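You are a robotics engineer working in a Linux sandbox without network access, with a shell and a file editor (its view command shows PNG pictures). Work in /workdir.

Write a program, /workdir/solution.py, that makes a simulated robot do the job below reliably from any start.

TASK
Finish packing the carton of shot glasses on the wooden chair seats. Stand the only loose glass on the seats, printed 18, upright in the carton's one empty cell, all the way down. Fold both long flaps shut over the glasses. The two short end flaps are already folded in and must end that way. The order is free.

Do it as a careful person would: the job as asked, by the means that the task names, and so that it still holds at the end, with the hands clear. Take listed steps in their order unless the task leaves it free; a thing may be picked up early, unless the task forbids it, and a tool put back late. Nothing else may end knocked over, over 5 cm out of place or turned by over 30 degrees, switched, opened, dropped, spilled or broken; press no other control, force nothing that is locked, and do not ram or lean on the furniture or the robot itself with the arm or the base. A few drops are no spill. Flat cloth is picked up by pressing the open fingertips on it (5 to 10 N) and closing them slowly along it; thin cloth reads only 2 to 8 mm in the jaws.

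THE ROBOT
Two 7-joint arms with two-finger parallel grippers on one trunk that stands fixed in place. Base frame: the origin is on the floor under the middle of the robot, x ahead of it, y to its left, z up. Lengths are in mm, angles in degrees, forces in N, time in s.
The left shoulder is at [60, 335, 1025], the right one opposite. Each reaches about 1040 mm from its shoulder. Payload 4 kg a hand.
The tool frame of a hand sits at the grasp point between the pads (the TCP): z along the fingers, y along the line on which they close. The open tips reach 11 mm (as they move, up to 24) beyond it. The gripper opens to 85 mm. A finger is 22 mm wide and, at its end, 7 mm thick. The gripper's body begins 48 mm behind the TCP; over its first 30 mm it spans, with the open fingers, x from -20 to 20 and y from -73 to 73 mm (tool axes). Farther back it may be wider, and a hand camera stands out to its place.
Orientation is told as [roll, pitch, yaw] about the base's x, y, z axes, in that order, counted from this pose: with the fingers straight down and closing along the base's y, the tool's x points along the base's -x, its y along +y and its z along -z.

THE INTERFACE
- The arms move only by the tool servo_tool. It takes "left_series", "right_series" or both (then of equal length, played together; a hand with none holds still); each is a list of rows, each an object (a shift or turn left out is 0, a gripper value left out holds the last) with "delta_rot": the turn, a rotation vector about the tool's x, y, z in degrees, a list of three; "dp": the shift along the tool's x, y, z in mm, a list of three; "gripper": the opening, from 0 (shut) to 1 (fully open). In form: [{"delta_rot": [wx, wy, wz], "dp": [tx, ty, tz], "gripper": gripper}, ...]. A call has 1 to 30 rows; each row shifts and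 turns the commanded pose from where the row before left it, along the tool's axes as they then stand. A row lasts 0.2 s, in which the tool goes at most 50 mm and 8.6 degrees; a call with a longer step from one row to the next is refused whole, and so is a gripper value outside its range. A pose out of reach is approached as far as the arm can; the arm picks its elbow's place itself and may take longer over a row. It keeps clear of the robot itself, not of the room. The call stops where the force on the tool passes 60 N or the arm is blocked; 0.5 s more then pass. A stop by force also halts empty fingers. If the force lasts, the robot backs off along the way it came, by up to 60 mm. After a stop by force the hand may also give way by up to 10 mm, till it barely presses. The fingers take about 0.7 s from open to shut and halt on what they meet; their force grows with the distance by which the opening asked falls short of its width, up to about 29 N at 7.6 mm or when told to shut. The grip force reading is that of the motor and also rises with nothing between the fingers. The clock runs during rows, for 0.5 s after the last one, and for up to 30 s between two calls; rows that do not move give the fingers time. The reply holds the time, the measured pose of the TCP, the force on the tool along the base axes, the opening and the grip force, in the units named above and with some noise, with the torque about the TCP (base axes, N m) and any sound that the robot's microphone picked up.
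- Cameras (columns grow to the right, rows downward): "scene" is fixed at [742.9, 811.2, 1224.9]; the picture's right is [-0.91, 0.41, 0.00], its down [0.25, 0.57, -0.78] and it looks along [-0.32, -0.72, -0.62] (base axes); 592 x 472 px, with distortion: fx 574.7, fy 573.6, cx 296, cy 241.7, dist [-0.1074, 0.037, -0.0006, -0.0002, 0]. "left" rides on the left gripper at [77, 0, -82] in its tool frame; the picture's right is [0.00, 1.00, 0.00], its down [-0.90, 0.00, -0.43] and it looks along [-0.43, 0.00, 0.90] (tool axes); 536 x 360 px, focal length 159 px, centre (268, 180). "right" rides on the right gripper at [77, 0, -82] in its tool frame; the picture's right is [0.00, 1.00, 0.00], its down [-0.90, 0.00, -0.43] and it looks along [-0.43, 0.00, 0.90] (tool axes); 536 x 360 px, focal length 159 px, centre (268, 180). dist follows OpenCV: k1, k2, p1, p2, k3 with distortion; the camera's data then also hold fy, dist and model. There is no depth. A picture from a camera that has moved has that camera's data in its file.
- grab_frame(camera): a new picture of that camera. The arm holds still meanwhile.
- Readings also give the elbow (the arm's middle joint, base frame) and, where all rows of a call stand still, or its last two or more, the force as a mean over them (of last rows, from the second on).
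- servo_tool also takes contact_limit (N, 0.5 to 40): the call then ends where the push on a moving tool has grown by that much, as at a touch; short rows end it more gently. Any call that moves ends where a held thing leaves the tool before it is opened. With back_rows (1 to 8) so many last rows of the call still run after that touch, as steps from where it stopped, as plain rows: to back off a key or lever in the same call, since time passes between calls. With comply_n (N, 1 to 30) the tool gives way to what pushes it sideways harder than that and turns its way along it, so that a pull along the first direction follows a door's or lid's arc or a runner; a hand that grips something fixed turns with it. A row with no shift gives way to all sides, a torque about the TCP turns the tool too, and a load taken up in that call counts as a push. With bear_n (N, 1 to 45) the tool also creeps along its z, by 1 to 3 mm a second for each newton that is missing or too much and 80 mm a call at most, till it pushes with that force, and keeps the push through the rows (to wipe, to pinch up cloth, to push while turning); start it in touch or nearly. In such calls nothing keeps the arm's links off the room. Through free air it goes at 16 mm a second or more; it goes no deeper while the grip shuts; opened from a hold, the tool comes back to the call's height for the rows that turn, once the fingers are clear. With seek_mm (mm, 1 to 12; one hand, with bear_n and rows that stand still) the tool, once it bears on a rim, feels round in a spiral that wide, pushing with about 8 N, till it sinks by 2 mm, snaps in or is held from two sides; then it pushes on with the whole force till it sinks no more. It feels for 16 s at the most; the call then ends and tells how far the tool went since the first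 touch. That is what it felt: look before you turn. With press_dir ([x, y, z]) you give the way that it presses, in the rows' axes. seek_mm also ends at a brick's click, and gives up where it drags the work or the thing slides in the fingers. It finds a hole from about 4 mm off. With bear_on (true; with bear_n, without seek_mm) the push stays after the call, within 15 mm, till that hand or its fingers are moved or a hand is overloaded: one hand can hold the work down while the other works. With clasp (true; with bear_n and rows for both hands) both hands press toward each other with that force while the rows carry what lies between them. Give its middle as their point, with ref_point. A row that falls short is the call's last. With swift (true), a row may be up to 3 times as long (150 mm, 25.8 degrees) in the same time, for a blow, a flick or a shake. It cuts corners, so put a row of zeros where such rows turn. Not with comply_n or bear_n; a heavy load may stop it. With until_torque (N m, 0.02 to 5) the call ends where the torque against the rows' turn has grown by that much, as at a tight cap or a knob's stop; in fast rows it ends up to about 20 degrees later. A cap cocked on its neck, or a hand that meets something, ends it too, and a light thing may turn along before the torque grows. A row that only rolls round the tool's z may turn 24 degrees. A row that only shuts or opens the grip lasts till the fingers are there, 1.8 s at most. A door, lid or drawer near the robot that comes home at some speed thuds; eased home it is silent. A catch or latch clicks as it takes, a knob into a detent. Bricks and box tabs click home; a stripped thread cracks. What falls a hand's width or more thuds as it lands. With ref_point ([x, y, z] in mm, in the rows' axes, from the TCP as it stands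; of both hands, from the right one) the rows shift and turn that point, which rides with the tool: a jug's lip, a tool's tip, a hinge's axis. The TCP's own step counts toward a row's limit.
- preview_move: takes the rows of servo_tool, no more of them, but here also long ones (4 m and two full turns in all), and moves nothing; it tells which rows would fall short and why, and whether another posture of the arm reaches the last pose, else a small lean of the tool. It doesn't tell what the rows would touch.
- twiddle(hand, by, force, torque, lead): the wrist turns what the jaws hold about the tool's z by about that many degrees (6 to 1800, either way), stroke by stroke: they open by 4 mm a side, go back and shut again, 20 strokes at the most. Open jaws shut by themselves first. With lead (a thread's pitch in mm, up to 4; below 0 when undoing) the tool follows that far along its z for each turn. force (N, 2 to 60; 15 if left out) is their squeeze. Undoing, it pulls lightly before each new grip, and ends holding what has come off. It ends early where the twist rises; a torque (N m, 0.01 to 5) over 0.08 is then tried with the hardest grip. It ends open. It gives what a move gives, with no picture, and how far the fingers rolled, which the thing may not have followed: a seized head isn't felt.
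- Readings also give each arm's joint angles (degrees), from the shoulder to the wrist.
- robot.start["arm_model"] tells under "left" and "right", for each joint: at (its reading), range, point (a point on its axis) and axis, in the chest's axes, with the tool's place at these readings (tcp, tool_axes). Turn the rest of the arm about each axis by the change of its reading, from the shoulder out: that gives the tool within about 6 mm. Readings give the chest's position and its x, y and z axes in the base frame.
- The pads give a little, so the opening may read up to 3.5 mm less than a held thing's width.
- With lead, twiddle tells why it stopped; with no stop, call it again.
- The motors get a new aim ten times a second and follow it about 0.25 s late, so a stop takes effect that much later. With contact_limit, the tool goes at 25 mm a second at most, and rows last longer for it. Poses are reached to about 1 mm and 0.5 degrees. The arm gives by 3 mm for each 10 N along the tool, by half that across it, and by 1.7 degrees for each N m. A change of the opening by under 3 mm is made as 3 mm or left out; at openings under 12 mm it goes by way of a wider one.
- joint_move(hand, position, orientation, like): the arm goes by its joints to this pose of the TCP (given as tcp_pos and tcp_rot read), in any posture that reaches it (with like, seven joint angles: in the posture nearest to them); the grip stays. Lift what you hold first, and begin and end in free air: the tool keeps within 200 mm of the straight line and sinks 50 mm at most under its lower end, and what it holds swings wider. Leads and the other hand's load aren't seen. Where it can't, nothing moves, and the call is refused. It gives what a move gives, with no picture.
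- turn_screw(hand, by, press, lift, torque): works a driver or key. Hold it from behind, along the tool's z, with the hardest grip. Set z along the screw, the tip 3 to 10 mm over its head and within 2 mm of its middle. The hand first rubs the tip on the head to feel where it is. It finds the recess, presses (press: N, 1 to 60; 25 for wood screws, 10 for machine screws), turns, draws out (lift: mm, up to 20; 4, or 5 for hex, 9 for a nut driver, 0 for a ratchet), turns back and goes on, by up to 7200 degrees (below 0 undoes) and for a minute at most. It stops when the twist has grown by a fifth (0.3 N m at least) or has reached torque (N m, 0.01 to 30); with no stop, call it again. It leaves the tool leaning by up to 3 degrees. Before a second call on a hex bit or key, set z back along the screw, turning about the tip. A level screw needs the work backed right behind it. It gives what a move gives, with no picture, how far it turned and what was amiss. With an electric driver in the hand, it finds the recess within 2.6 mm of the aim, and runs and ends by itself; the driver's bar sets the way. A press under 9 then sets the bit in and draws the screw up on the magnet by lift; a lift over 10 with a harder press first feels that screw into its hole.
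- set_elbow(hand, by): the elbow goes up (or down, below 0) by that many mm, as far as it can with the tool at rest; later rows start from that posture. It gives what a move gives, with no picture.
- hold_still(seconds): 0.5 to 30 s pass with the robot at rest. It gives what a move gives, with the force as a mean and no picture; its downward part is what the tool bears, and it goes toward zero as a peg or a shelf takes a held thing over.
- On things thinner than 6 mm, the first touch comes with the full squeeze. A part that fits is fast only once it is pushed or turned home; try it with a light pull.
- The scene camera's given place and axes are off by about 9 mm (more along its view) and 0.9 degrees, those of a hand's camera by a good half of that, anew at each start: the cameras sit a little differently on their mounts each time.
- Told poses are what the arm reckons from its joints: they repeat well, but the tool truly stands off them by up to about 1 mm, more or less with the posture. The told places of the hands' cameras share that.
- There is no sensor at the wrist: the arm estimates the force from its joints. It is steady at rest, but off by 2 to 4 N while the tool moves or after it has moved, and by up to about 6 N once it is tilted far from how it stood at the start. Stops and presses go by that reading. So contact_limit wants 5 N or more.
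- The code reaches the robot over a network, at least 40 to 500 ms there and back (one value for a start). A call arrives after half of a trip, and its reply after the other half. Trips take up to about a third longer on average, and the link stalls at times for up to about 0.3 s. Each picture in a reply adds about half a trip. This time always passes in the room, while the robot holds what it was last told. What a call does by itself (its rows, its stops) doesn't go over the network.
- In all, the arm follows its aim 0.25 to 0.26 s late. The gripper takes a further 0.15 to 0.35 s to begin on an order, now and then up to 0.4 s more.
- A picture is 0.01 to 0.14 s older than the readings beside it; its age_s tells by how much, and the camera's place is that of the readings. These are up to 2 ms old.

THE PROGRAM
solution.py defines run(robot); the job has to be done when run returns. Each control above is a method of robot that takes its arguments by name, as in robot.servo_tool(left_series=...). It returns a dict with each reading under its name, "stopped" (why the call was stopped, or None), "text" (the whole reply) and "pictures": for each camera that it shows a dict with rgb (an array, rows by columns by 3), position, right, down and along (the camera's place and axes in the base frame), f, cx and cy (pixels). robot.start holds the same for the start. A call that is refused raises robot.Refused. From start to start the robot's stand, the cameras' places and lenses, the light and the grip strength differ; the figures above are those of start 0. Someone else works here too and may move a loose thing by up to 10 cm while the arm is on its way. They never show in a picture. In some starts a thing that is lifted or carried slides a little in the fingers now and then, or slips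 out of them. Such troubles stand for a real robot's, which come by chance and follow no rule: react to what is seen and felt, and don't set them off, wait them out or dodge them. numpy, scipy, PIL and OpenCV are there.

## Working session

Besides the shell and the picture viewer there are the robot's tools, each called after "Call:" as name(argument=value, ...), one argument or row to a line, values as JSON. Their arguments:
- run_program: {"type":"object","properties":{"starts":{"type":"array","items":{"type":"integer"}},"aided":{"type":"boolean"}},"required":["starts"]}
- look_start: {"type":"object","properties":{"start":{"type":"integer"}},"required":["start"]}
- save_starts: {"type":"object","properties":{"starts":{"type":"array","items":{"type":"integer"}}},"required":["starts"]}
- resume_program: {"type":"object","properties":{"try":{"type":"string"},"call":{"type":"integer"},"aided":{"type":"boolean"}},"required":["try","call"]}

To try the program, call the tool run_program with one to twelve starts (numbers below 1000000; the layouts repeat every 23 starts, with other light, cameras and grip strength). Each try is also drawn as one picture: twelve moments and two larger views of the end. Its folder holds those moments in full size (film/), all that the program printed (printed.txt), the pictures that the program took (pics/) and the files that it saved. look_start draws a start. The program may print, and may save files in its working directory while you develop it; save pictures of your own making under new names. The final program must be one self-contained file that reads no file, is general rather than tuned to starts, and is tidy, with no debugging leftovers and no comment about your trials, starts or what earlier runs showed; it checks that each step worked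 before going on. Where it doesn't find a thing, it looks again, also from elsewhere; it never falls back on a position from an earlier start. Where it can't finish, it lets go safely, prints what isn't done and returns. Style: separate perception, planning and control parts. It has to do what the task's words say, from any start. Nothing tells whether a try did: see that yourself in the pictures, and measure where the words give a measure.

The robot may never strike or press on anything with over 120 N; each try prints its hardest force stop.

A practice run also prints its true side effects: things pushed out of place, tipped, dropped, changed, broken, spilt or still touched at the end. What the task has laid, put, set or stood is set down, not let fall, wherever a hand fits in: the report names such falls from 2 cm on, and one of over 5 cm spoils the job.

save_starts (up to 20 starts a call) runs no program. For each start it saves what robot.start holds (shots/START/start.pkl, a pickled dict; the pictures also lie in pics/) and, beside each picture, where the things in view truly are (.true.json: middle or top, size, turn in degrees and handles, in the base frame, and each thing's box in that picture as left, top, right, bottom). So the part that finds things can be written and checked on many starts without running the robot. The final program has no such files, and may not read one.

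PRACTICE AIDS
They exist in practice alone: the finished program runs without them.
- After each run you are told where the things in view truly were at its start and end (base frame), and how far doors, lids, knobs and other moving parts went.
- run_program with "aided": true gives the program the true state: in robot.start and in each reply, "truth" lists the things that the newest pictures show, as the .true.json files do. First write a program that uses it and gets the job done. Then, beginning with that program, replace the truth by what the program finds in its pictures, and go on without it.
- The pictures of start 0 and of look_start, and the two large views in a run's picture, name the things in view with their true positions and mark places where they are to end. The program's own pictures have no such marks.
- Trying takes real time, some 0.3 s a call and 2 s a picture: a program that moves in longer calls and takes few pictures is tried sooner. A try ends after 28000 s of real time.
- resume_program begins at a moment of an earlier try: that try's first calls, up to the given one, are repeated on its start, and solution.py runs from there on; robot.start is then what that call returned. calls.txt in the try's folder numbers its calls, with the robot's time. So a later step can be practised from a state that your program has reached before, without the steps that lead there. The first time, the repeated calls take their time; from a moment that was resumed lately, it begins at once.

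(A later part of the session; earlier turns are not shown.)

```bash
cd /workdir; cat dev/p4_ctrl.py dev/p5_job.py
```

```text
# ======================================================================================
# Control
# ======================================================================================

ROW_TIME = 0.2
MAX_ROWS = 30
TOUCH_FORCE = 7.0


class Hand:
    """Moves one hand through poses of the base frame. The robot takes steps from the pose
    that it was last told, so that pose is kept track of here."""

    def __init__(self, robot, name):
        self.robot, self.name = robot, name
        self.reading = robot.start
        self.aim = self.position, self.axes

    @property
    def position(self):
        return np.array(self.reading[self.name + "_tcp_pos"], float)

    @property
    def axes(self):
        return tool_axes(*self.reading[self.name + "_tcp_rot"])

    @property
    def opening(self):
        return self.reading[self.name + "_opening"]

    @property
    def tip_z(self):
        return self.position[2] - tip_reach(self.opening)

    @property
    def lean(self):
        return np.degrees(np.arccos(min(1.0, -self.axes[2, 2])))

    def picture(self):
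        return self.robot.grab_frame(camera=self.name)["pictures"][self.name]

    def miss(self, pose):
        """By how many mm and degrees the hand is off the pose."""
        turn = Rotation.from_matrix(pose[1].T @ self.axes).magnitude()
        return np.linalg.norm(self.position - pose[0]), np.degrees(turn)

    def _rows(self, poses, speed):
        """Rows through the poses, each with the pose that it leads to."""
        position, axes = self.aim
        for goal, goal_axes in poses:
            turn = Rotation.from_matrix(axes.T @ goal_axes).as_rotvec(degrees=True)
            count = int(max(1, np.ceil(np.linalg.norm(goal - position) / (speed * ROW_TIME)),
                            np.ceil(np.linalg.norm(turn) / 7.5)))
            shift = (goal - position) / count
            step = Rotation.from_rotvec(turn / count, degrees=True).as_matrix()
            for _ in range(count):
                row = {"dp": (axes.T @ shift).tolist(), "delta_rot": (turn / count).tolist()}
                position, axes = position + shift, axes @ step
                yield row, (position, axes)

    def _send(self, rows, goal, **options):
        """Play the rows. True if they ran to their end and the hand is at the goal."""
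        self.reading = self.robot.servo_tool(**{self.name + "_series": rows}, **options)
        distance, turn = self.miss(goal)
        arrived = not self.reading["stopped"] and distance < 2.5 and turn < 1.0
        trust = 0.3 if arrived else 1.0
        off = Rotation.from_matrix(goal[1].T @ self.axes).as_rotvec()
        self.aim = (goal[0] + trust * (self.position - goal[0]),
                    goal[1] @ Rotation.from_rotvec(trust * off).as_matrix())
        return arrived

    def can_follow(self, poses):
        """Whether the arm would reach each of the poses in turn."""
        rows = [{"dp": (axes.T @ (goal - position)).tolist(),
                 "delta_rot": Rotation.from_matrix(axes.T @ goal_axes).as_rotvec(degrees=True).tolist()}
                for (position, axes), (goal, goal_axes) in zip([self.aim, *poses], poses)]
        return "every row is in reach" in self.robot.preview_move(**{self.name + "_series": rows})["text"]

    def follow(self, poses, speed, opening=None, **options):
        """Go through the poses. True unless the robot stopped the move."""
        steps = list(self._rows(poses, speed))
        if opening is not None:
            steps[0][0]["gripper"] = opening / FULL_OPENING
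        for first in range(0, len(steps), MAX_ROWS):
            rows, goals = zip(*steps[first:first + MAX_ROWS])
            self._send(list(rows), goals[-1], **options)
            if self.reading["stopped"]:
                return False
        return True

    def move(self, *poses, speed=180.0, opening=None, within=3.0):
        """Go through the poses in free air, and end `within` so many mm of the last."""
        for _ in range(3):
            if not self.follow(poses, speed, opening):
                raise Stopped(self.reading["stopped"])
            distance, turn = self.miss(poses[-1])
            if distance < within and turn < within / 2:
                return
            poses = poses[-1:]
        raise Stopped(f"the {self.name} hand stays {distance:.0f} mm short of its pose")

    def move_to_height(self, z, speed=120.0, opening=None):
        self.move((at_height(self.aim[0], z), self.aim[1]), speed=speed, opening=opening)

    def feel_down(self, pose, expected_z, speed=20.0):
        """Go gently down to the pose and stop at a touch. A stop above `expected_z` counts
        only if it comes twice at one height, since the force reading is noisy."""
        stopped_at = np.inf
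        for _ in range(6):
            if self.follow([pose], speed, contact_limit=TOUCH_FORCE):
                return
            if self.position[2] < expected_z or stopped_at - self.position[2] < 1.5:
                return
            stopped_at = self.position[2]
            self.follow([(self.aim[0] + 3 * UP, self.aim[1])], speed)

    def set_opening(self, opening):
        self._send([{"gripper": opening / FULL_OPENING}], self.aim)

    def raise_elbow(self):
        self.reading = self.robot.set_elbow(hand=self.name, by=100)


# ======================================================================================
# The job
# ======================================================================================

class Packing:
    def __init__(self, robot):
        self.robot = robot
        self.right, self.left = Hand(robot, "right"), Hand(robot, "left")
        self.mount = np.zeros(6)
        self.carton = self.flaps = self.cell = None
        self.to_do = ["the glass is not in its cell", "the long flaps are not both shut"]

    def look(self):
        return View(self.right.picture(), self.mount)

    def look_from(self, pose):
        self.right.move(pose, within=15.0)
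        return self.look()

    # ---- The carton

    def spot_carton(self):
        """Find the carton roughly, from where the hands are or else from elsewhere."""
        found = [search_carton(View(self.robot.start["pictures"][name])) for name in ("right", "left")]
        lookouts = carton_lookouts()
        while max(score for _, score in found) < 0.55:
            if not lookouts:
                raise JobError("the open carton was not found")
            found.append(search_carton(self.look_from(lookouts.pop(0))))
        self.carton = max(found, key=lambda match: match[1])[0]

    def survey(self):
        """Measure the carton, its flaps, its empty cell and the camera's mount."""
        self.left.move(rest_pose(self.carton, +1), within=15.0)
        for _ in range(3):
            views = [self.look_from(survey_poses(self.carton)[0])]
            carton, score = search_carton(views[0])
            if score < 0.5:
                continue
            views += [self.look_from(pose) for pose in survey_poses(carton)[1:]]
            self.carton, mount, share = fit_carton(views, carton, calibrate=True)
            views = [View(view.picture, mount) for view in views]
            self.cell = find_empty_cell(views[:3], self.carton)
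            if share > 0.55 and self.cell is not None:
                self.mount = mount
                self.flaps = find_flaps(views, self.carton)
                return
        raise JobError("the carton's empty cell could not be made out")

    def track_carton(self, view):
        """Bring the carton's place up to date. False if the view doesn't show it well."""
        guess, score = match_carton(view, self.carton.top, 120, [self.carton.top[2]],
                                    self.carton.yaw + np.arange(-24, 25, 3))
        if score < 0.35:
            return False
        carton, _, share = fit_carton([view], guess)
        if share < 0.35:
            return False
        if apart(carton.top, self.carton.top) > 2.5 or abs(carton.yaw - self.carton.yaw) > 1.5:
            self.carton = carton
        return True

    # ---- The glass

    @property
    def holding(self):
        squeezes = self.right.reading["right_gripper_force"] > 5
        return squeezes and 2 * FOOT_RADIUS < self.right.opening < GLASS_HEIGHT + 3

    @property
    def grasp_z(self):
        return self.carton.seat_z + GLASS_HEIGHT + RIM_UNDER_TCP

    @property
    def is_over_carton(self):
        return self.carton.to_local(self.right.position)[1] > -HALF_WIDTH - HAND_HALF_WIDTH

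    def over_seat(self, point, z):
        return at_height(point, z), tool_axes(yaw=self.carton.yaw)

    def leave_seat(self, z, speed=180.0):
        """From low over the seat, go to the lane and up it to that height."""
        hand, spot = self.right, lane(self.carton, self.flaps)
        low = max(hand.position[2], self.grasp_z + (20 if self.holding else 30))
        hand.move((at_height(hand.aim[0], low), hand.aim[1]), self.over_seat(spot, low),
                  self.over_seat(spot, z), speed=speed, within=6.0)

    def glass_in(self, view, around, half):
        """The glass, if the view shows it standing within `half` of that point."""
        rim = find_loose_glass(view, self.carton, around, half)
        return None if rim is None else Glass(*self.carton.to_local(rim)[:2])

    def glass_nearby(self):
        return self.glass_in(self.look(), self.right.position, 150)

    def seek_glass(self):
        """Look for the loose glass from high up and come down the lane. If it wasn't seen
        standing, look closely from all sides."""
        hand, spot = self.right, lane(self.carton, self.flaps)
        high = self.carton.top[2] + 150
        if hand.position[2] < high - 40:
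            self.leave_seat(high)
        views, glass = [], None
        for pose in glass_lookouts(self.carton):
            views.append(self.look_from(pose))
            if glass := self.glass_in(views[-1], spot, 380):
                break
        hand.move(self.over_seat(spot, high), self.over_seat(spot, self.grasp_z + HOVER),
                  opening=FULL_OPENING)
        if glass:
            return glass
        for pose in close_lookouts(self.carton, self.flaps):
            views.append(self.look_from(pose))
            glass = glass or self.glass_in(views[-1], spot, 200)
        return glass or find_fallen_glass(views, self.carton)

    def grasp(self, glass):
        """Close in on the glass, looking at every step, and take it by its rim. False if it
        was lost from sight or missed."""
        hand = self.right
        hand.move(grasp_pose(self.carton, glass, HOVER), speed=120.0, opening=FULL_OPENING)
        for _ in range(8):
            glass = self.glass_nearby()
            if glass is None or not is_handy(self.flaps, glass):
                break
            pose = grasp_pose(self.carton, glass)
            off = apart(pose[0], hand.position)
            if off < 2.5 and hand.position[2] < pose[0][2] + 2:
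                hand.set_opening(HOLD)
                if self.holding:
                    return True
                hand.set_opening(FULL_OPENING)
                break
            if off < 8:
                hand.feel_down(pose, pose[0][2])
            else:
                hand.move_to_height(self.grasp_z + HOVER)
                hand.move(grasp_pose(self.carton, glass, HOVER), speed=120.0)
        hand.move_to_height(self.grasp_z + HOVER)
        return False

    def over_cell(self, z, offset=(0.0, 0.0, 0.0)):
        centre = self.carton.to_base([*self.cell, 0]) - offset
        return at_height(centre, z), tool_axes(yaw=self.carton.yaw + DIAGONAL)

    def carry(self):
        """Take the held glass over the flap to just above its cell."""
        high = carry_height(self.carton, self.flaps)
        self.leave_seat(high, speed=100.0)
        self.right.move(self.over_cell(high), speed=130.0)
        if not self.track_carton(self.look()):
            raise JobError("the carton no longer shows where it was")
        self.right.move(self.over_cell(high), self.over_cell(self.entry_z), speed=100.0)

    @property
    def entry_z(self):
        return self.carton.top[2] + 12 + GLASS_HEIGHT + RIM_UNDER_TCP

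    def held_offset(self):
        """Where the held glass's top is, from the TCP; as grasped if it doesn't show."""
        hand = self.right
        expected = hand.position - (RIM_UNDER_TCP - RIM_LINE_Z) * UP
        rim = find_held_rim(self.look(), expected, hand.axes)
        return (expected if rim is None else rim) - RIM_LINE_Z * UP - hand.position

    def insert(self, may_regrasp):
        """Lower the glass into its cell till the fingertips meet the divider, and let go.
        False if it is still held, because it sits badly in the fingers or meets something."""
        hand = self.right
        bottom_z = self.carton.top[2] + DIVIDER_Z + HOLD_REACH
        for trusted in (2.5, 8.0):
            offset = self.held_offset()
            settle = bottom_z + offset[2] - (self.carton.top[2] + PACKED_RIM_Z)
            if may_regrasp and settle > MAX_SETTLE:
                return False
            offset[:2] *= min(1.0, trusted / max(np.hypot(*offset[:2]), 1e-6))
            hand.move(self.over_cell(self.entry_z - 5, offset), speed=40.0, within=1.5)
            hand.feel_down(self.over_cell(bottom_z - 4, offset), bottom_z + 2.5)
            if not self.holding:
                raise Stopped("the glass left the fingers")
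            if hand.position[2] < bottom_z + 8:
                hand.set_opening(LET_GO)
                return True
            hand.move_to_height(self.entry_z, speed=40.0)
        return False

    def set_down(self):
        """Stand the held glass on the clear spot of the seat, and let go."""
        hand, spot = self.right, self.carton.to_base(clear_spot(self.flaps).middle)
        if self.is_over_carton:
            high = carry_height(self.carton, self.flaps)
            hand.move_to_height(high, speed=100.0)
            hand.move(self.over_seat(lane(self.carton, self.flaps), high), speed=130.0)
        axes, low = hand.aim[1], self.grasp_z + 20
        hand.move((at_height(hand.aim[0], max(low, hand.position[2])), axes),
                  (at_height(spot, low), axes), speed=100.0)
        hand.feel_down((at_height(spot, self.grasp_z - 40), axes), self.grasp_z - 38, speed=12.0)
        hand.set_opening(FULL_OPENING)
        hand.move_to_height(self.grasp_z + HOVER, speed=60.0)

    def is_seated(self):
        """Feel with the fingertips that a rim is in the cell, as low as the others."""
        hand = self.right
        rim_z = self.carton.top[2] + PACKED_RIM_Z
        touch_z = rim_z + tip_reach(OVER_RIM)
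        above = max(hand.position[2], touch_z + 25)
        hand.move_to_height(above, speed=40.0)
        hand.move(self.over_cell(above), opening=OVER_RIM)
        hand.set_opening(OVER_RIM)
        hand.feel_down(self.over_cell(touch_z - 5), touch_z + 3, speed=12.0)
        felt = hand.tip_z - rim_z
        hand.move_to_height(max(above, self.entry_z + 40))
        return abs(felt) < 3.0

    def bring_to_cell(self, may_regrasp):
        """Put the held glass into its cell. False if it had to be set down, or slipped out."""
        hand = self.right
        try:
            if hand.lean < 1.5:
                self.carry()
                if self.insert(may_regrasp):
                    return True
            self.set_down()
            return False
        except Stopped as stop:
            if self.holding:
                raise
            print(f"The glass slipped out ({stop}).")
        hand.set_opening(LET_GO)
        hand.move_to_height(max(hand.position[2], self.grasp_z + HOVER))
        self.robot.hold_still(seconds=1.5)
        return apart(hand.position, self.over_cell(0)[0]) < 30 and self.is_seated()

    def pack_glass(self):
        glass, grasps, misses = None, 0, 0
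        for _ in range(16):
            glass = glass or self.seek_glass() or self.seek_glass()
            if glass is None:
                raise JobError("the glass was not found on the seats")
            if not is_handy(self.flaps, glass):
                plans = regrasp_plans(self.carton, self.flaps, glass)
                misses = 0 if self.regrasp(plans[4 * misses:]) else misses + 1
            elif self.grasp(glass):
                grasps += 1
                if self.bring_to_cell(may_regrasp=grasps < 4):
                    break
            glass = self.glass_nearby() if self.right.position[2] < self.carton.top[2] + 110 else None
        else:
            raise JobError("the glass could not be brought to its cell")
        if not self.is_seated():
            raise JobError("the glass does not stand at the bottom of its cell")

    # ---- A glass that has fallen, or stands by the flap

    def swing(self, start, end):
        """Go from above one grip to above another, keeping the elbow up and off the lamp.
        The hand goes on if the glass slips out."""
        hand = self.right
        for pose in swing_path(self.carton, self.flaps, start, end):
            held = self.holding
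            if max(hand.miss(pose)) < 3:
                continue
            if not hand.follow([pose], speed=100.0):
                if self.holding == held:
                    raise Stopped(hand.reading["stopped"])
                print("The glass slipped out.")
                hand.set_opening(FULL_OPENING)
            hand.raise_elbow()

    def regrasp(self, plans):
        """Move the glass by the first plan that is in reach, and end over the clear spot.
        False if the fingers missed it or lost it."""
        hand, carton = self.right, self.carton
        straight = Grip(clear_spot(self.flaps).middle)
        hand.move(straight.pose(carton, raised=1.0), opening=FULL_OPENING)
        for take, put in plans[:40]:
            if hand.can_follow(regrasp_path(carton, self.flaps, take, put)):
                break
        else:
            raise JobError("the glass lies where the hand has no room")
        self.swing(straight, take)
        position, axes = take.pose(carton)
        hand.feel_down((position, axes), position[2] + 2)
        hand.set_opening(HOLD)
        last = put if self.holding else take
        if self.holding:
            self.swing(take, put)
        if self.holding:
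            position, axes = put.pose(carton)
            hand.feel_down((position - 12 * UP, axes), position[2] + 2, speed=12.0)
        moved = self.holding
        hand.set_opening(FULL_OPENING)
        self.swing(last, straight)
        return moved

    # ---- The flaps

    def measure_flaps(self):
        views = [self.look_from(pose) for pose in survey_poses(self.carton)[1::-1]]
        self.track_carton(views[-1])
        self.flaps = {side: fit_flap(views, self.carton, side, flap.width)[0]
                      for side, flap in self.flaps.items()}

    def fold(self, hand, flap):
        """Push the flap shut and press it home. True if it was felt lying flat."""
        over, *arc = fold_path(self.carton, flap)
        hand.move(over, opening=0.0)
        hand.move(*arc, speed=60.0)
        shut_z = self.carton.top[2] + HINGE_Z + 1
        touch_z = shut_z + tip_reach(0)
        hand.feel_down((at_height(arc[-1][0], touch_z - 4), arc[-1][1]), touch_z + 2.5, speed=10.0)
        felt = hand.tip_z - shut_z
        hand.move_to_height(over[0][2])
        return felt < 3.0

    def shut_flaps(self):
        self.measure_flaps()
        still_open = [-1, +1]
        for _ in range(3):
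            flat = {}
            for side in still_open:
                if side > 0:
                    self.right.move(rest_pose(self.carton, -1), within=15.0)
                flat[side] = self.fold(self.left if side > 0 else self.right, self.flaps[side])
                if side > 0:
                    self.left.move(rest_pose(self.carton, +1), opening=FULL_OPENING, within=15.0)
            self.right.move_to_height(max(self.right.position[2], self.carton.top[2] + 140),
                                      opening=FULL_OPENING)
            self.measure_flaps()
            still_open = [side for side, flap in self.flaps.items()
                          if flap.angle > 20 or not flat.get(side, True)]
            if not still_open:
                return
        raise JobError("a long flap does not stay shut")

    # ---- The whole

    def do(self):
        self.spot_carton()
        self.survey()
        self.pack_glass()
        self.to_do.pop(0)
        self.shut_flaps()
        self.to_do.pop(0)

    def withdraw(self):
        """Set down what is held and take both hands clear."""
        if self.flaps is None:
            return
        if self.holding:
            self.set_down()
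        for side, hand in ((-1, self.right), (+1, self.left)):
            rest = rest_pose(self.carton, side)
            if side < 0 and not self.is_over_carton:
                self.leave_seat(rest[0][2])
            hand.move((at_height(hand.aim[0], rest[0][2]), hand.aim[1]), rest, within=15.0)


def run(robot):
    job = Packing(robot)
    for step in (job.do, job.withdraw):
        try:
            step()
        except (JobError, robot.Refused) as error:
            print(f"Stopped: {error}.")
    print("Not done: " + "; ".join(job.to_do) + "." if job.to_do
          else "Done: the glass stands in its cell and both long flaps are shut.")
```

```bash
cd /workdir; cat dev/p1_perc.py dev/p2_perc.py dev/p2b_perc.py
```

```text
# ======================================================================================
# Perception
# ======================================================================================

class View:
    """A picture of a hand camera. `mount` corrects the camera's told place: a shift (mm)
    and a rotation vector (degrees), both along the camera's own axes."""

    def __init__(self, picture, mount=None):
        self.picture = picture
        self.rgb = picture["rgb"].astype(np.float32)
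        self.shade = np.log(self.rgb @ np.float32([0.3, 0.55, 0.15]) + 12.0)
        self.mount = np.zeros(6) if mount is None else mount

    def camera(self, mount=None):
        """The camera's position and the matrix that takes rays to pixels."""
        mount = self.mount if mount is None else mount
        pic = self.picture
        axes = np.column_stack([pic["right"], pic["down"], pic["along"]])
        position = pic["position"] + axes @ mount[:3]
        axes = axes @ Rotation.from_rotvec(mount[3:], degrees=True).as_matrix()
        lens = np.array([[pic["f"], 0, pic["cx"] - 0.5], [0, pic["f"], pic["cy"] - 0.5], [0, 0, 1]])
        return position, lens @ axes.T

    def project(self, points, mount=None):
        position, matrix = self.camera(mount)
        rays = (np.asarray(points, float) - position) @ matrix.T
        return rays[..., :2] / np.maximum(rays[..., 2:], 1.0)

    def mm_per_pixel(self, point):
        position, matrix = self.camera()
        return max(float(matrix[2] @ (point - position)), 1.0) / self.picture["f"]

    @staticmethod
    def sample(image, pixels):
        """Values of the image at the pixels; NaN outside of it."""
        grid = np.asarray(pixels, np.float32).reshape(-1, pixels.shape[-2], 2)
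        values = cv2.remap(image, grid, None, cv2.INTER_CUBIC,
                           borderMode=cv2.BORDER_CONSTANT, borderValue=(np.nan,) * 3)
        return values.reshape(pixels.shape[:-1] + image.shape[2:])

    def from_above(self, image, centre, yaw, half, pitch):
        """The image laid on the level plane through `centre`, and a function that takes
        (row, column) of the result to the base frame. Rows run along the turned x."""
        axes = yaw_axes(yaw) * pitch
        count = int(half / pitch)
        corner = centre - count * (axes[:, 0] + axes[:, 1])
        position, matrix = self.camera()
        warp = matrix @ np.column_stack([axes[:, 1], axes[:, 0], corner - position])
        plan = cv2.warpPerspective(image, warp, (2 * count + 1,) * 2,
                                   flags=cv2.INTER_LINEAR | cv2.WARP_INVERSE_MAP,
                                   borderMode=cv2.BORDER_CONSTANT, borderValue=(np.nan,) * 3)
        return plan, lambda row, col: corner + row * axes[:, 0] + col * axes[:, 1]


def measure_lines(view, strokes, sign, reach):
    """Seek thin lines, light (sign +1) or dark (-1), up to `reach` pixels beside short
    strokes, each given as a row of points. Gives, for each stroke, the pixel where its
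    middle is seen, the normal there and the line's contrast."""
    pixels = view.project(strokes)
    middle = pixels[:, pixels.shape[1] // 2]
    tangent = pixels[:, -1] - pixels[:, 0]
    normal = tangent[:, ::-1] * [1, -1] / np.maximum(np.linalg.norm(tangent, axis=1), 1e-6)[:, None]
    step = 0.2
    side = int(round(max(1.9, 2.2 / view.mm_per_pixel(strokes.mean(axis=(0, 1)))) / step))
    offsets = np.arange(-int(reach / step) - side, int(reach / step) + side + 1) * step
    across = pixels[:, :, None] + offsets[:, None] * normal[:, None, None]
    profile = np.nan_to_num(sign * view.sample(view.shade, across).mean(axis=1), nan=9.0)
    before, on, after = profile[:, :-2 * side], profile[:, side:-side], profile[:, 2 * side:]
    contrast = np.where(on < 9.0, on - np.maximum(before, after), -1.0)
    best = np.argmax(np.where(contrast > 0, 2 * on - before - after, contrast), axis=1)
    seen = middle + offsets[side:-side][best][:, None] * normal
    return seen, normal, contrast[np.arange(len(best)), best]


# ---- The carton ----------------------------------------------------------------------

def carton_pattern(pitch):
    """The open top as seen from above: light end flaps and divider over a dark inside."""
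    x, y = np.meshgrid(np.arange(-int(108 / pitch), int(108 / pitch) + 1) * pitch,
                       np.arange(-int(66 / pitch), int(66 / pitch) + 1) * pitch, indexing="ij")
    to_wall = np.minimum(np.abs((x + CELL_PITCH / 2) % CELL_PITCH - CELL_PITCH / 2),
                         np.abs(np.abs(y) - CELL_PITCH / 2))
    inside = 0.8 * np.exp(-(to_wall / 2.5) ** 2)
    return np.where(np.abs(x) > END_FLAP_X, 1.0, inside).astype(np.float32)


def match_carton(view, centre, half, heights, yaws, pitch=2.5):
    """The best match of the carton's top within `half` of `centre`, and its score (to 1)."""
    def fine(image):
        return cv2.GaussianBlur(image, (0, 0), 0.7) - cv2.GaussianBlur(image, (0, 0), 6.0 / pitch)

    pattern = carton_pattern(pitch)
    fine_pattern = fine(pattern)
    grain = np.random.default_rng(0)
    best, best_score = None, -1.0
    for z in heights:
        for yaw in yaws:
            plan, to_base = view.from_above(view.shade, at_height(centre, z), yaw,
                                            half + HALF_LENGTH, pitch)
            unseen = np.isnan(plan)
            plan[unseen] = view.shade.mean() + 0.2 * grain.standard_normal(unseen.sum())
            score = (cv2.matchTemplate(plan, pattern, cv2.TM_CCOEFF_NORMED)
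                     + cv2.matchTemplate(fine(plan), fine_pattern, cv2.TM_CCOEFF_NORMED)) / 2
            row, col = np.unravel_index(np.argmax(score), score.shape)
            if score[row, col] > best_score:
                best_score = float(score[row, col])
                best = Carton(to_base(row + len(pattern) // 2, col + pattern.shape[1] // 2), yaw)
    return best, best_score


def search_carton(view):
    """Seek the carton all around under the camera."""
    camera = view.camera()[0]
    heights = camera[2] - np.geomspace(170, 520, 20)
    rough, _ = match_carton(view, camera + [60, 0, 0], 400, heights, np.arange(-32, 33, 8), 4.0)
    return match_carton(view, rough.top, 40, rough.top[2] + np.arange(-24, 25, 6),
                        rough.yaw + np.arange(-6, 7, 2))


def divider_strokes():
    """Short pieces of the divider's top edges, in the carton's frame."""
    run = np.linspace(-5.0, 5.0, 7)
    strokes = []
    for x in (-CELL_PITCH, 0.0, CELL_PITCH):
        for y in (-66, -55, -44, -11, 0, 11, 44, 55, 66):
            strokes.append([(x, y + r, DIVIDER_Z) for r in run])
    for y in (-CELL_PITCH / 2, CELL_PITCH / 2):
        for x in (-44, -33, -22, -11, 11, 22, 33, 44):
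            strokes.append([(x + r, y, DIVIDER_Z) for r in run])
    return np.array(strokes)


def fit_carton(views, guess, calibrate=False):
    """Fit the divider to its edges in the views. With `calibrate`, the camera's mount and
    the carton's height are fitted too, which takes views at several turns of the wrist.
    Gives the carton, the mount and the share of the edges that agree."""
    strokes = divider_strokes()
    middles = strokes[:, strokes.shape[1] // 2]
    spread = np.array([50, 50, 50, 10, 5, 5, 5, 0.6, 0.6, 0.6])
    free = np.arange(10) if calibrate else np.array([0, 1, 3])
    first = np.r_[guess.top, guess.yaw, views[0].mount]

    def unpack(values):
        state = first.copy()
        state[free] = values
        return Carton(state[:3], float(state[3])), state[4:]

    def misses(values):
        carton, mount = unpack(values)
        return np.concatenate([
            ((view.project(carton.to_base(middles[good]), mount) - seen[good]) * normal[good]).sum(axis=1)
            for view, (seen, normal, good) in zip(views, found)])

    values = first[free]
    cartons = [match_carton(v, guess.top, 15, [guess.top[2]], [guess.yaw], 1.5)[0] for v in views]
    mount = views[0].mount
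    for reach in (4.0, 2.5, 1.6):
        found = []
        for view, carton in zip(views, cartons):
            seen, normal, contrast = measure_lines(View(view.picture, mount),
                                                   carton.to_base(strokes), +1, reach)
            found.append((seen, normal, contrast > 0.06))
        values = least_squares(lambda v: np.r_[misses(v), (v - first[free]) / spread[free]],
                               values, loss="soft_l1", f_scale=0.5).x
        carton, mount = unpack(values)
        cartons = [carton] * len(views)
    return carton, mount, np.sum(np.abs(misses(values)) < 1.0) / (len(strokes) * len(views))


# ---- Glasses -------------------------------------------------------------------------

def rim_strokes(count=36):
    angle = (np.arange(count)[:, None] + np.linspace(-0.5, 0.5, 5)) * 2 * np.pi / count
    return RIM_RADIUS * np.stack([np.cos(angle), np.sin(angle), 0 * angle], axis=-1)


def rim_map(view, centre, half, pitch):
    """For each place around `centre`, how fully a thin dark ring of the rim's size shows
    at that height (0 to 1), and the function that takes the map to the base frame."""
    margin = RIM_RADIUS + 8
    plan, to_base = view.from_above(view.shade, centre, 0.0, half + margin, pitch)
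    side = max(2.2, 2.0 * view.mm_per_pixel(centre))
    size = plan.shape[::-1]

    def shifted(angle, radius):
        move = np.float32([[1, 0, radius * np.sin(angle) / pitch], [0, 1, radius * np.cos(angle) / pitch]])
        return cv2.warpAffine(plan, move, size, flags=cv2.INTER_LINEAR | cv2.WARP_INVERSE_MAP,
                              borderMode=cv2.BORDER_CONSTANT, borderValue=np.nan)

    angles = np.linspace(0, 2 * np.pi, 36, endpoint=False)
    score = np.zeros_like(plan)
    for angle in angles:
        beside = np.minimum(shifted(angle, RIM_RADIUS - side), shifted(angle, RIM_RADIUS + side))
        score += np.clip(np.nan_to_num(beside - shifted(angle, RIM_RADIUS)) / 0.04, 0, 1)
    return score / len(angles), to_base


def fit_rim(views, guess, spread):
    """Fit the middle of a level rim, `spread` telling how far it may lie from the guess
    along each axis. Gives it and the share of the rim that agrees."""
    strokes = rim_strokes()
    middles = strokes[:, strokes.shape[1] // 2]

    def misses(centre):
        return np.concatenate([
            ((view.project(centre + middles[good]) - seen[good]) * normal[good]).sum(axis=1)
            for view, (seen, normal, good) in zip(views, found)])

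    centre = guess
    for reach in (3.0, 2.0, 1.4):
        found = []
        for view in views:
            seen, normal, contrast = measure_lines(view, centre + strokes, -1, reach)
            found.append((seen, normal, contrast > 0.03))
        centre = least_squares(lambda c: np.r_[misses(c), 0.3 * (c - guess) / spread],
                               centre, loss="cauchy", f_scale=0.5).x
    return centre, np.sum(np.abs(misses(centre)) < 0.7) / (len(strokes) * len(views))


def on_wood(view, rim):
    """The share of what shows in and around a rim that looks like the varnished seat."""
    ring = rim_strokes()[:, 2]
    colour = view.sample(view.rgb, view.project(rim + np.array([0.6 * ring, 1.3 * ring])))
    red, _, blue = np.moveaxis(np.nan_to_num(colour), -1, 0)
    return float(np.mean(((red > 1.7 * blue) & (red > 70)) | (red > 200)))


def find_loose_glass(view, carton, around, half):
    """The middle of the rim of a glass standing on the seat, or None."""
    centre = at_height(around, carton.seat_z + GLASS_HEIGHT + RIM_LINE_Z)
    pitch = float(np.clip(0.7 * view.mm_per_pixel(centre), 0.8, 1.3))
    score, to_base = rim_map(view, centre, half, pitch)
    for _ in range(25):
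        row, col = np.unravel_index(np.argmax(score), score.shape)
        if score[row, col] < 0.58:
            break
        cv2.circle(score, (int(col), int(row)), int(20 / pitch), 0.0, -1)
        guess = to_base(row, col)
        x, y, _ = np.abs(carton.to_local(guess))
        if (x < HALF_LENGTH + 15 and y < HALF_WIDTH + 15) or on_wood(view, guess) < 0.45:
            continue
        rim, share = fit_rim([view], guess, np.array([10.0, 10.0, 0.1]))
        if share > 0.5:
            return rim
    return None


def find_held_rim(view, expected, axes):
    """The middle of the held glass's rim, which may have slid along the pads, or None."""
    strokes = rim_strokes()
    best, best_score = None, 0.0
    for slide_z in np.arange(-27.0, 10.0, 1.0):
        for slide_x in np.arange(-7.0, 7.5, 1.0):
            centre = expected + axes @ [slide_x, 0.0, slide_z]
            contrast = measure_lines(view, centre + strokes, -1, 0.5)[2]
            score = np.clip(contrast / 0.08, 0, 1).mean() - 0.012 * abs(slide_x)
            if score > best_score:
                best, best_score = centre, score
    if best_score < 0.4:
        return None
    rim, share = fit_rim([view], best, np.full(3, 1.5))
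    return rim if share > 0.4 else None


def chroma(view, points):
    """How red and how yellow the points show, whatever their brightness."""
    colour = view.sample(cv2.GaussianBlur(view.rgb, (0, 0), 1.0), view.project(points))
    red, green, blue = np.moveaxis(colour, -1, 0)
    return np.stack([red - green, green - blue], axis=-1) / (red + green + blue + 20)[..., None]


def level_patch(x, y, half_x, half_y, z):
    xs, ys = np.meshgrid(np.linspace(-half_x, half_x, 13), np.linspace(-half_y, half_y, 13))
    return np.stack([x + xs, y + ys, np.full_like(xs, z)], axis=-1)


def find_empty_cell(views, carton):
    """The cell that shows bare card (a glass turns that grey and orange), or None."""
    patches = carton.to_base([level_patch(x, y, 19, 19, DIVIDER_Z) for x, y in OPEN_CELLS])
    tint = np.nanmean([chroma(view, patches) for view in views], axis=(0, 2, 3))
    bare = tint[:, 1] - tint[:, 0]
    second, first = np.argsort(bare)[-2:]
    return OPEN_CELLS[first] if bare[first] - bare[second] > 0.012 else None


# ---- Flaps ---------------------------------------------------------------------------

def flap_outline(flap, inset):
    """Points along a flap's three free edges, `inset` within them."""
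    half = HALF_LENGTH - 1 - inset
    long_edge = [flap.point(x, flap.width - inset) for x in np.linspace(-100, 100, 20)]
    ends = [flap.point(end, r) for end in (-half, half)
            for r in np.linspace(0.3, 0.92, 10) * flap.width]
    return np.array(long_edge + ends)


def flap_scores(view, carton, flaps):
    """For each flap, how well the view bears it out (0 to 1): the colour changes across its
    outline, and its face is smooth card."""
    on = view.project(carton.to_base([flap_outline(flap, 0.0) for flap in flaps]))
    inward = view.project(carton.to_base([flap_outline(flap, 2.5) for flap in flaps])) - on
    inward *= 1.5 / np.maximum(np.linalg.norm(inward, axis=-1, keepdims=True), 1e-6)
    log_rgb = np.log(view.rgb + 20)
    step = np.abs(view.sample(log_rgb, on + inward) - view.sample(log_rgb, on - inward)).max(axis=-1)
    outline = np.nan_to_num(np.clip(step / 0.4, 0, 1), nan=0.5).mean(axis=1)

    end_flaps = carton.to_base([level_patch(x, 0, 12, 50, 0) for x in (-92, 92)])
    card = np.nanmedian(chroma(view, end_flaps).reshape(-1, 2), axis=0)
    face = carton.to_base([[flap.point(x, r * flap.width) for x in np.linspace(-95, 95, 12)
                            for r in (0.3, 0.5, 0.7, 0.9)] for flap in flaps])
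    soft = cv2.GaussianBlur(view.shade, (0, 0), 1.0)
    rough = cv2.blur(np.abs(soft - cv2.GaussianBlur(soft, (0, 0), 2.0)), (3, 3))
    roughness = view.sample(rough, view.project(face))
    is_card = (np.linalg.norm(chroma(view, face) - card, axis=-1) < 0.05) & (roughness < 0.03)
    return outline * np.where(np.isnan(roughness), 0.7, is_card).mean(axis=1)


def fit_flap(views, carton, side, width):
    """The flap at the angle that fits the views best, and its score."""
    flaps = [Flap(side, width, float(angle)) for angle in np.arange(0, 171, 1.5)]
    scores = np.mean([flap_scores(view, carton, flaps) for view in views], axis=0)
    return flaps[int(np.argmax(scores))], float(scores.max())


def find_flaps(views, carton):
    """Both long flaps, by side; the wide one may be on either."""
    options = [{side: fit_flap(views, carton, side, WIDE_FLAP if side == wide else NARROW_FLAP)
                for side in (-1, 1)} for wide in (-1, 1)]
    best = max(options, key=lambda fits: sum(score for _, score in fits.values()))
    return {side: flap for side, (flap, _) in best.items()}


# ---- A fallen glass ------------------------------------------------------------------

def paleness(view):
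    """Low on the varnished seat, and higher where that shows through glass."""
    return np.log((view.rgb[..., 2] + 15) / (view.rgb[..., 0] + 15))


def pale_spots(views, carton, count=4):
    """Glass-sized spots on the seat right of the carton that are pale in all views but one,
    as no gleam is. They are given in the carton's frame."""
    centre = carton.to_base([10, -260, LYING_HEIGHT - CARTON_HEIGHT])
    plans, to_bases = zip(*(view.from_above(paleness(view), centre, carton.yaw, 200, 2.0) for view in views))
    pale = cv2.GaussianBlur(np.sort(np.nan_to_num(plans), axis=0)[1], (0, 0), 5.0)
    around = [np.roll(pale, (round(22 * np.cos(a)), round(22 * np.sin(a))), axis=(0, 1))
              for a in np.linspace(0, 2 * np.pi, 12, endpoint=False)]
    score = np.where(pale < -0.25, pale - np.percentile(around, 80, axis=0), -1.0)
    score, spots = score[22:-22, 22:-22].copy(), []
    for _ in range(count):
        row, col = np.unravel_index(np.argmax(score), score.shape)
        spots.append(carton.to_local(to_bases[0](row + 22, col + 22))[:2])
        cv2.circle(score, (int(col), int(row)), 15, -1.0, -1)
    return spots


def glass_outline(glass, camera):
    """Curves of the glass as a camera sees them, in the carton's frame: its silhouette (two
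    sides, half of the foot's edge, half of the rim), then the other half of the rim."""
    axis, sight = glass.axis, glass.middle - camera
    side = np.cross(axis, sight)
    side /= np.linalg.norm(side)
    turn = np.linspace(0.15, np.pi - 0.15, 8)[:, None]
    arc = np.cos(turn) * side - np.sin(turn) * np.sign(axis @ sight) * np.cross(side, axis)
    foot, rim = (2 - GLASS_HEIGHT / 2) * axis, (GLASS_HEIGHT / 2 + RIM_LINE_Z) * axis
    sides = [np.linspace(foot + FOOT_RADIUS * way, rim + RIM_RADIUS * way, 8) for way in (side, -side)]
    return glass.middle + [*sides, foot - FOOT_RADIUS * arc, rim + RIM_RADIUS * arc, rim - RIM_RADIUS * arc]


def glass_scores(view, carton, glasses, shifts, blur):
    """For each glass at each shift, how well the view bears it out (to 1): it is paler within
    its silhouette, its rim is a dark line, and its thick foot is darker than its open end."""
    pale, shade = (cv2.GaussianBlur(image, (0, 0), blur / 2) for image in (paleness(view), view.shade))
    scores = []
    for glass in glasses:
        curves = glass_outline(glass, carton.to_local(view.camera()[0]))
        pixels = view.project(carton.to_base(curves))
        out = np.gradient(pixels, axis=1)[..., ::-1] * [1, -1]
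        out *= np.sign(((pixels - pixels.mean(axis=(0, 1))) * out).sum(axis=-1, keepdims=True))
        out *= 2 * blur / np.maximum(np.linalg.norm(out, axis=-1, keepdims=True), 1e-6)
        on = view.project(carton.to_base(curves + shifts[:, None, None]))
        paler = (view.sample(pale, on - out) - view.sample(pale, on + out))[:, :4]
        beside = np.minimum(view.sample(shade, on - out), view.sample(shade, on + out))
        line = (beside - view.sample(shade, on))[:, 3:]
        foot_to_rim = view.sample(shade, np.linspace(on[:, 2, 2:6], on[:, 3, 2:6], 20))
        darker = foot_to_rim[-9:].min(axis=0) - foot_to_rim[:9].min(axis=0)
        scores.append(0.45 * np.clip(np.nan_to_num(paler) / 0.12, -0.5, 1).mean(axis=(1, 2))
                      + 0.4 * np.clip(np.nan_to_num(line) * blur / 0.04, 0, 1).mean(axis=(1, 2))
                      + 0.15 * np.clip(np.nan_to_num(darker) / 0.4, -1, 1).mean(axis=1))
    return np.array(scores)


def fit_glass(views, carton, glass):
    """Shift the glass, and turn it by up to 90 degrees, till it fits. Gives it and its score."""
    for reach, turn, count, blur in ((18.0, 90, 13, 2.0), (5.0, 10, 5, 1.3), (1.6, 4, 5, 1.0)):
        turns = np.linspace(-turn, turn, count) if glass.tilt == LYING else [0.0]
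        glasses = [replace(glass, heading=glass.heading + by) for by in turns]
        shifts = np.array([(x, y, 0) for x, y in product(np.linspace(-reach, reach, 11), repeat=2)])
        scores = np.mean([glass_scores(view, carton, glasses, shifts, blur) for view in views], axis=0)
        which, where = np.unravel_index(np.argmax(scores), scores.shape)
        glass = replace(glasses[which], x=glass.x + shifts[where, 0], y=glass.y + shifts[where, 1])
    return glass, scores[which, where]


def find_fallen_glass(views, carton):
    """The glass that lies on the seat or stands on its rim, or None."""
    fits = [fit_glass(views, carton, Glass(x, y, tilt, heading)) for x, y in pale_spots(views, carton)
            for tilt, heading in ((LYING, 0.0), (LYING, 180.0), (UPSIDE_DOWN, 0.0))]
    glass, score = max(fits, key=lambda fit: fit[1])
    return glass if score > 0.38 else None
```

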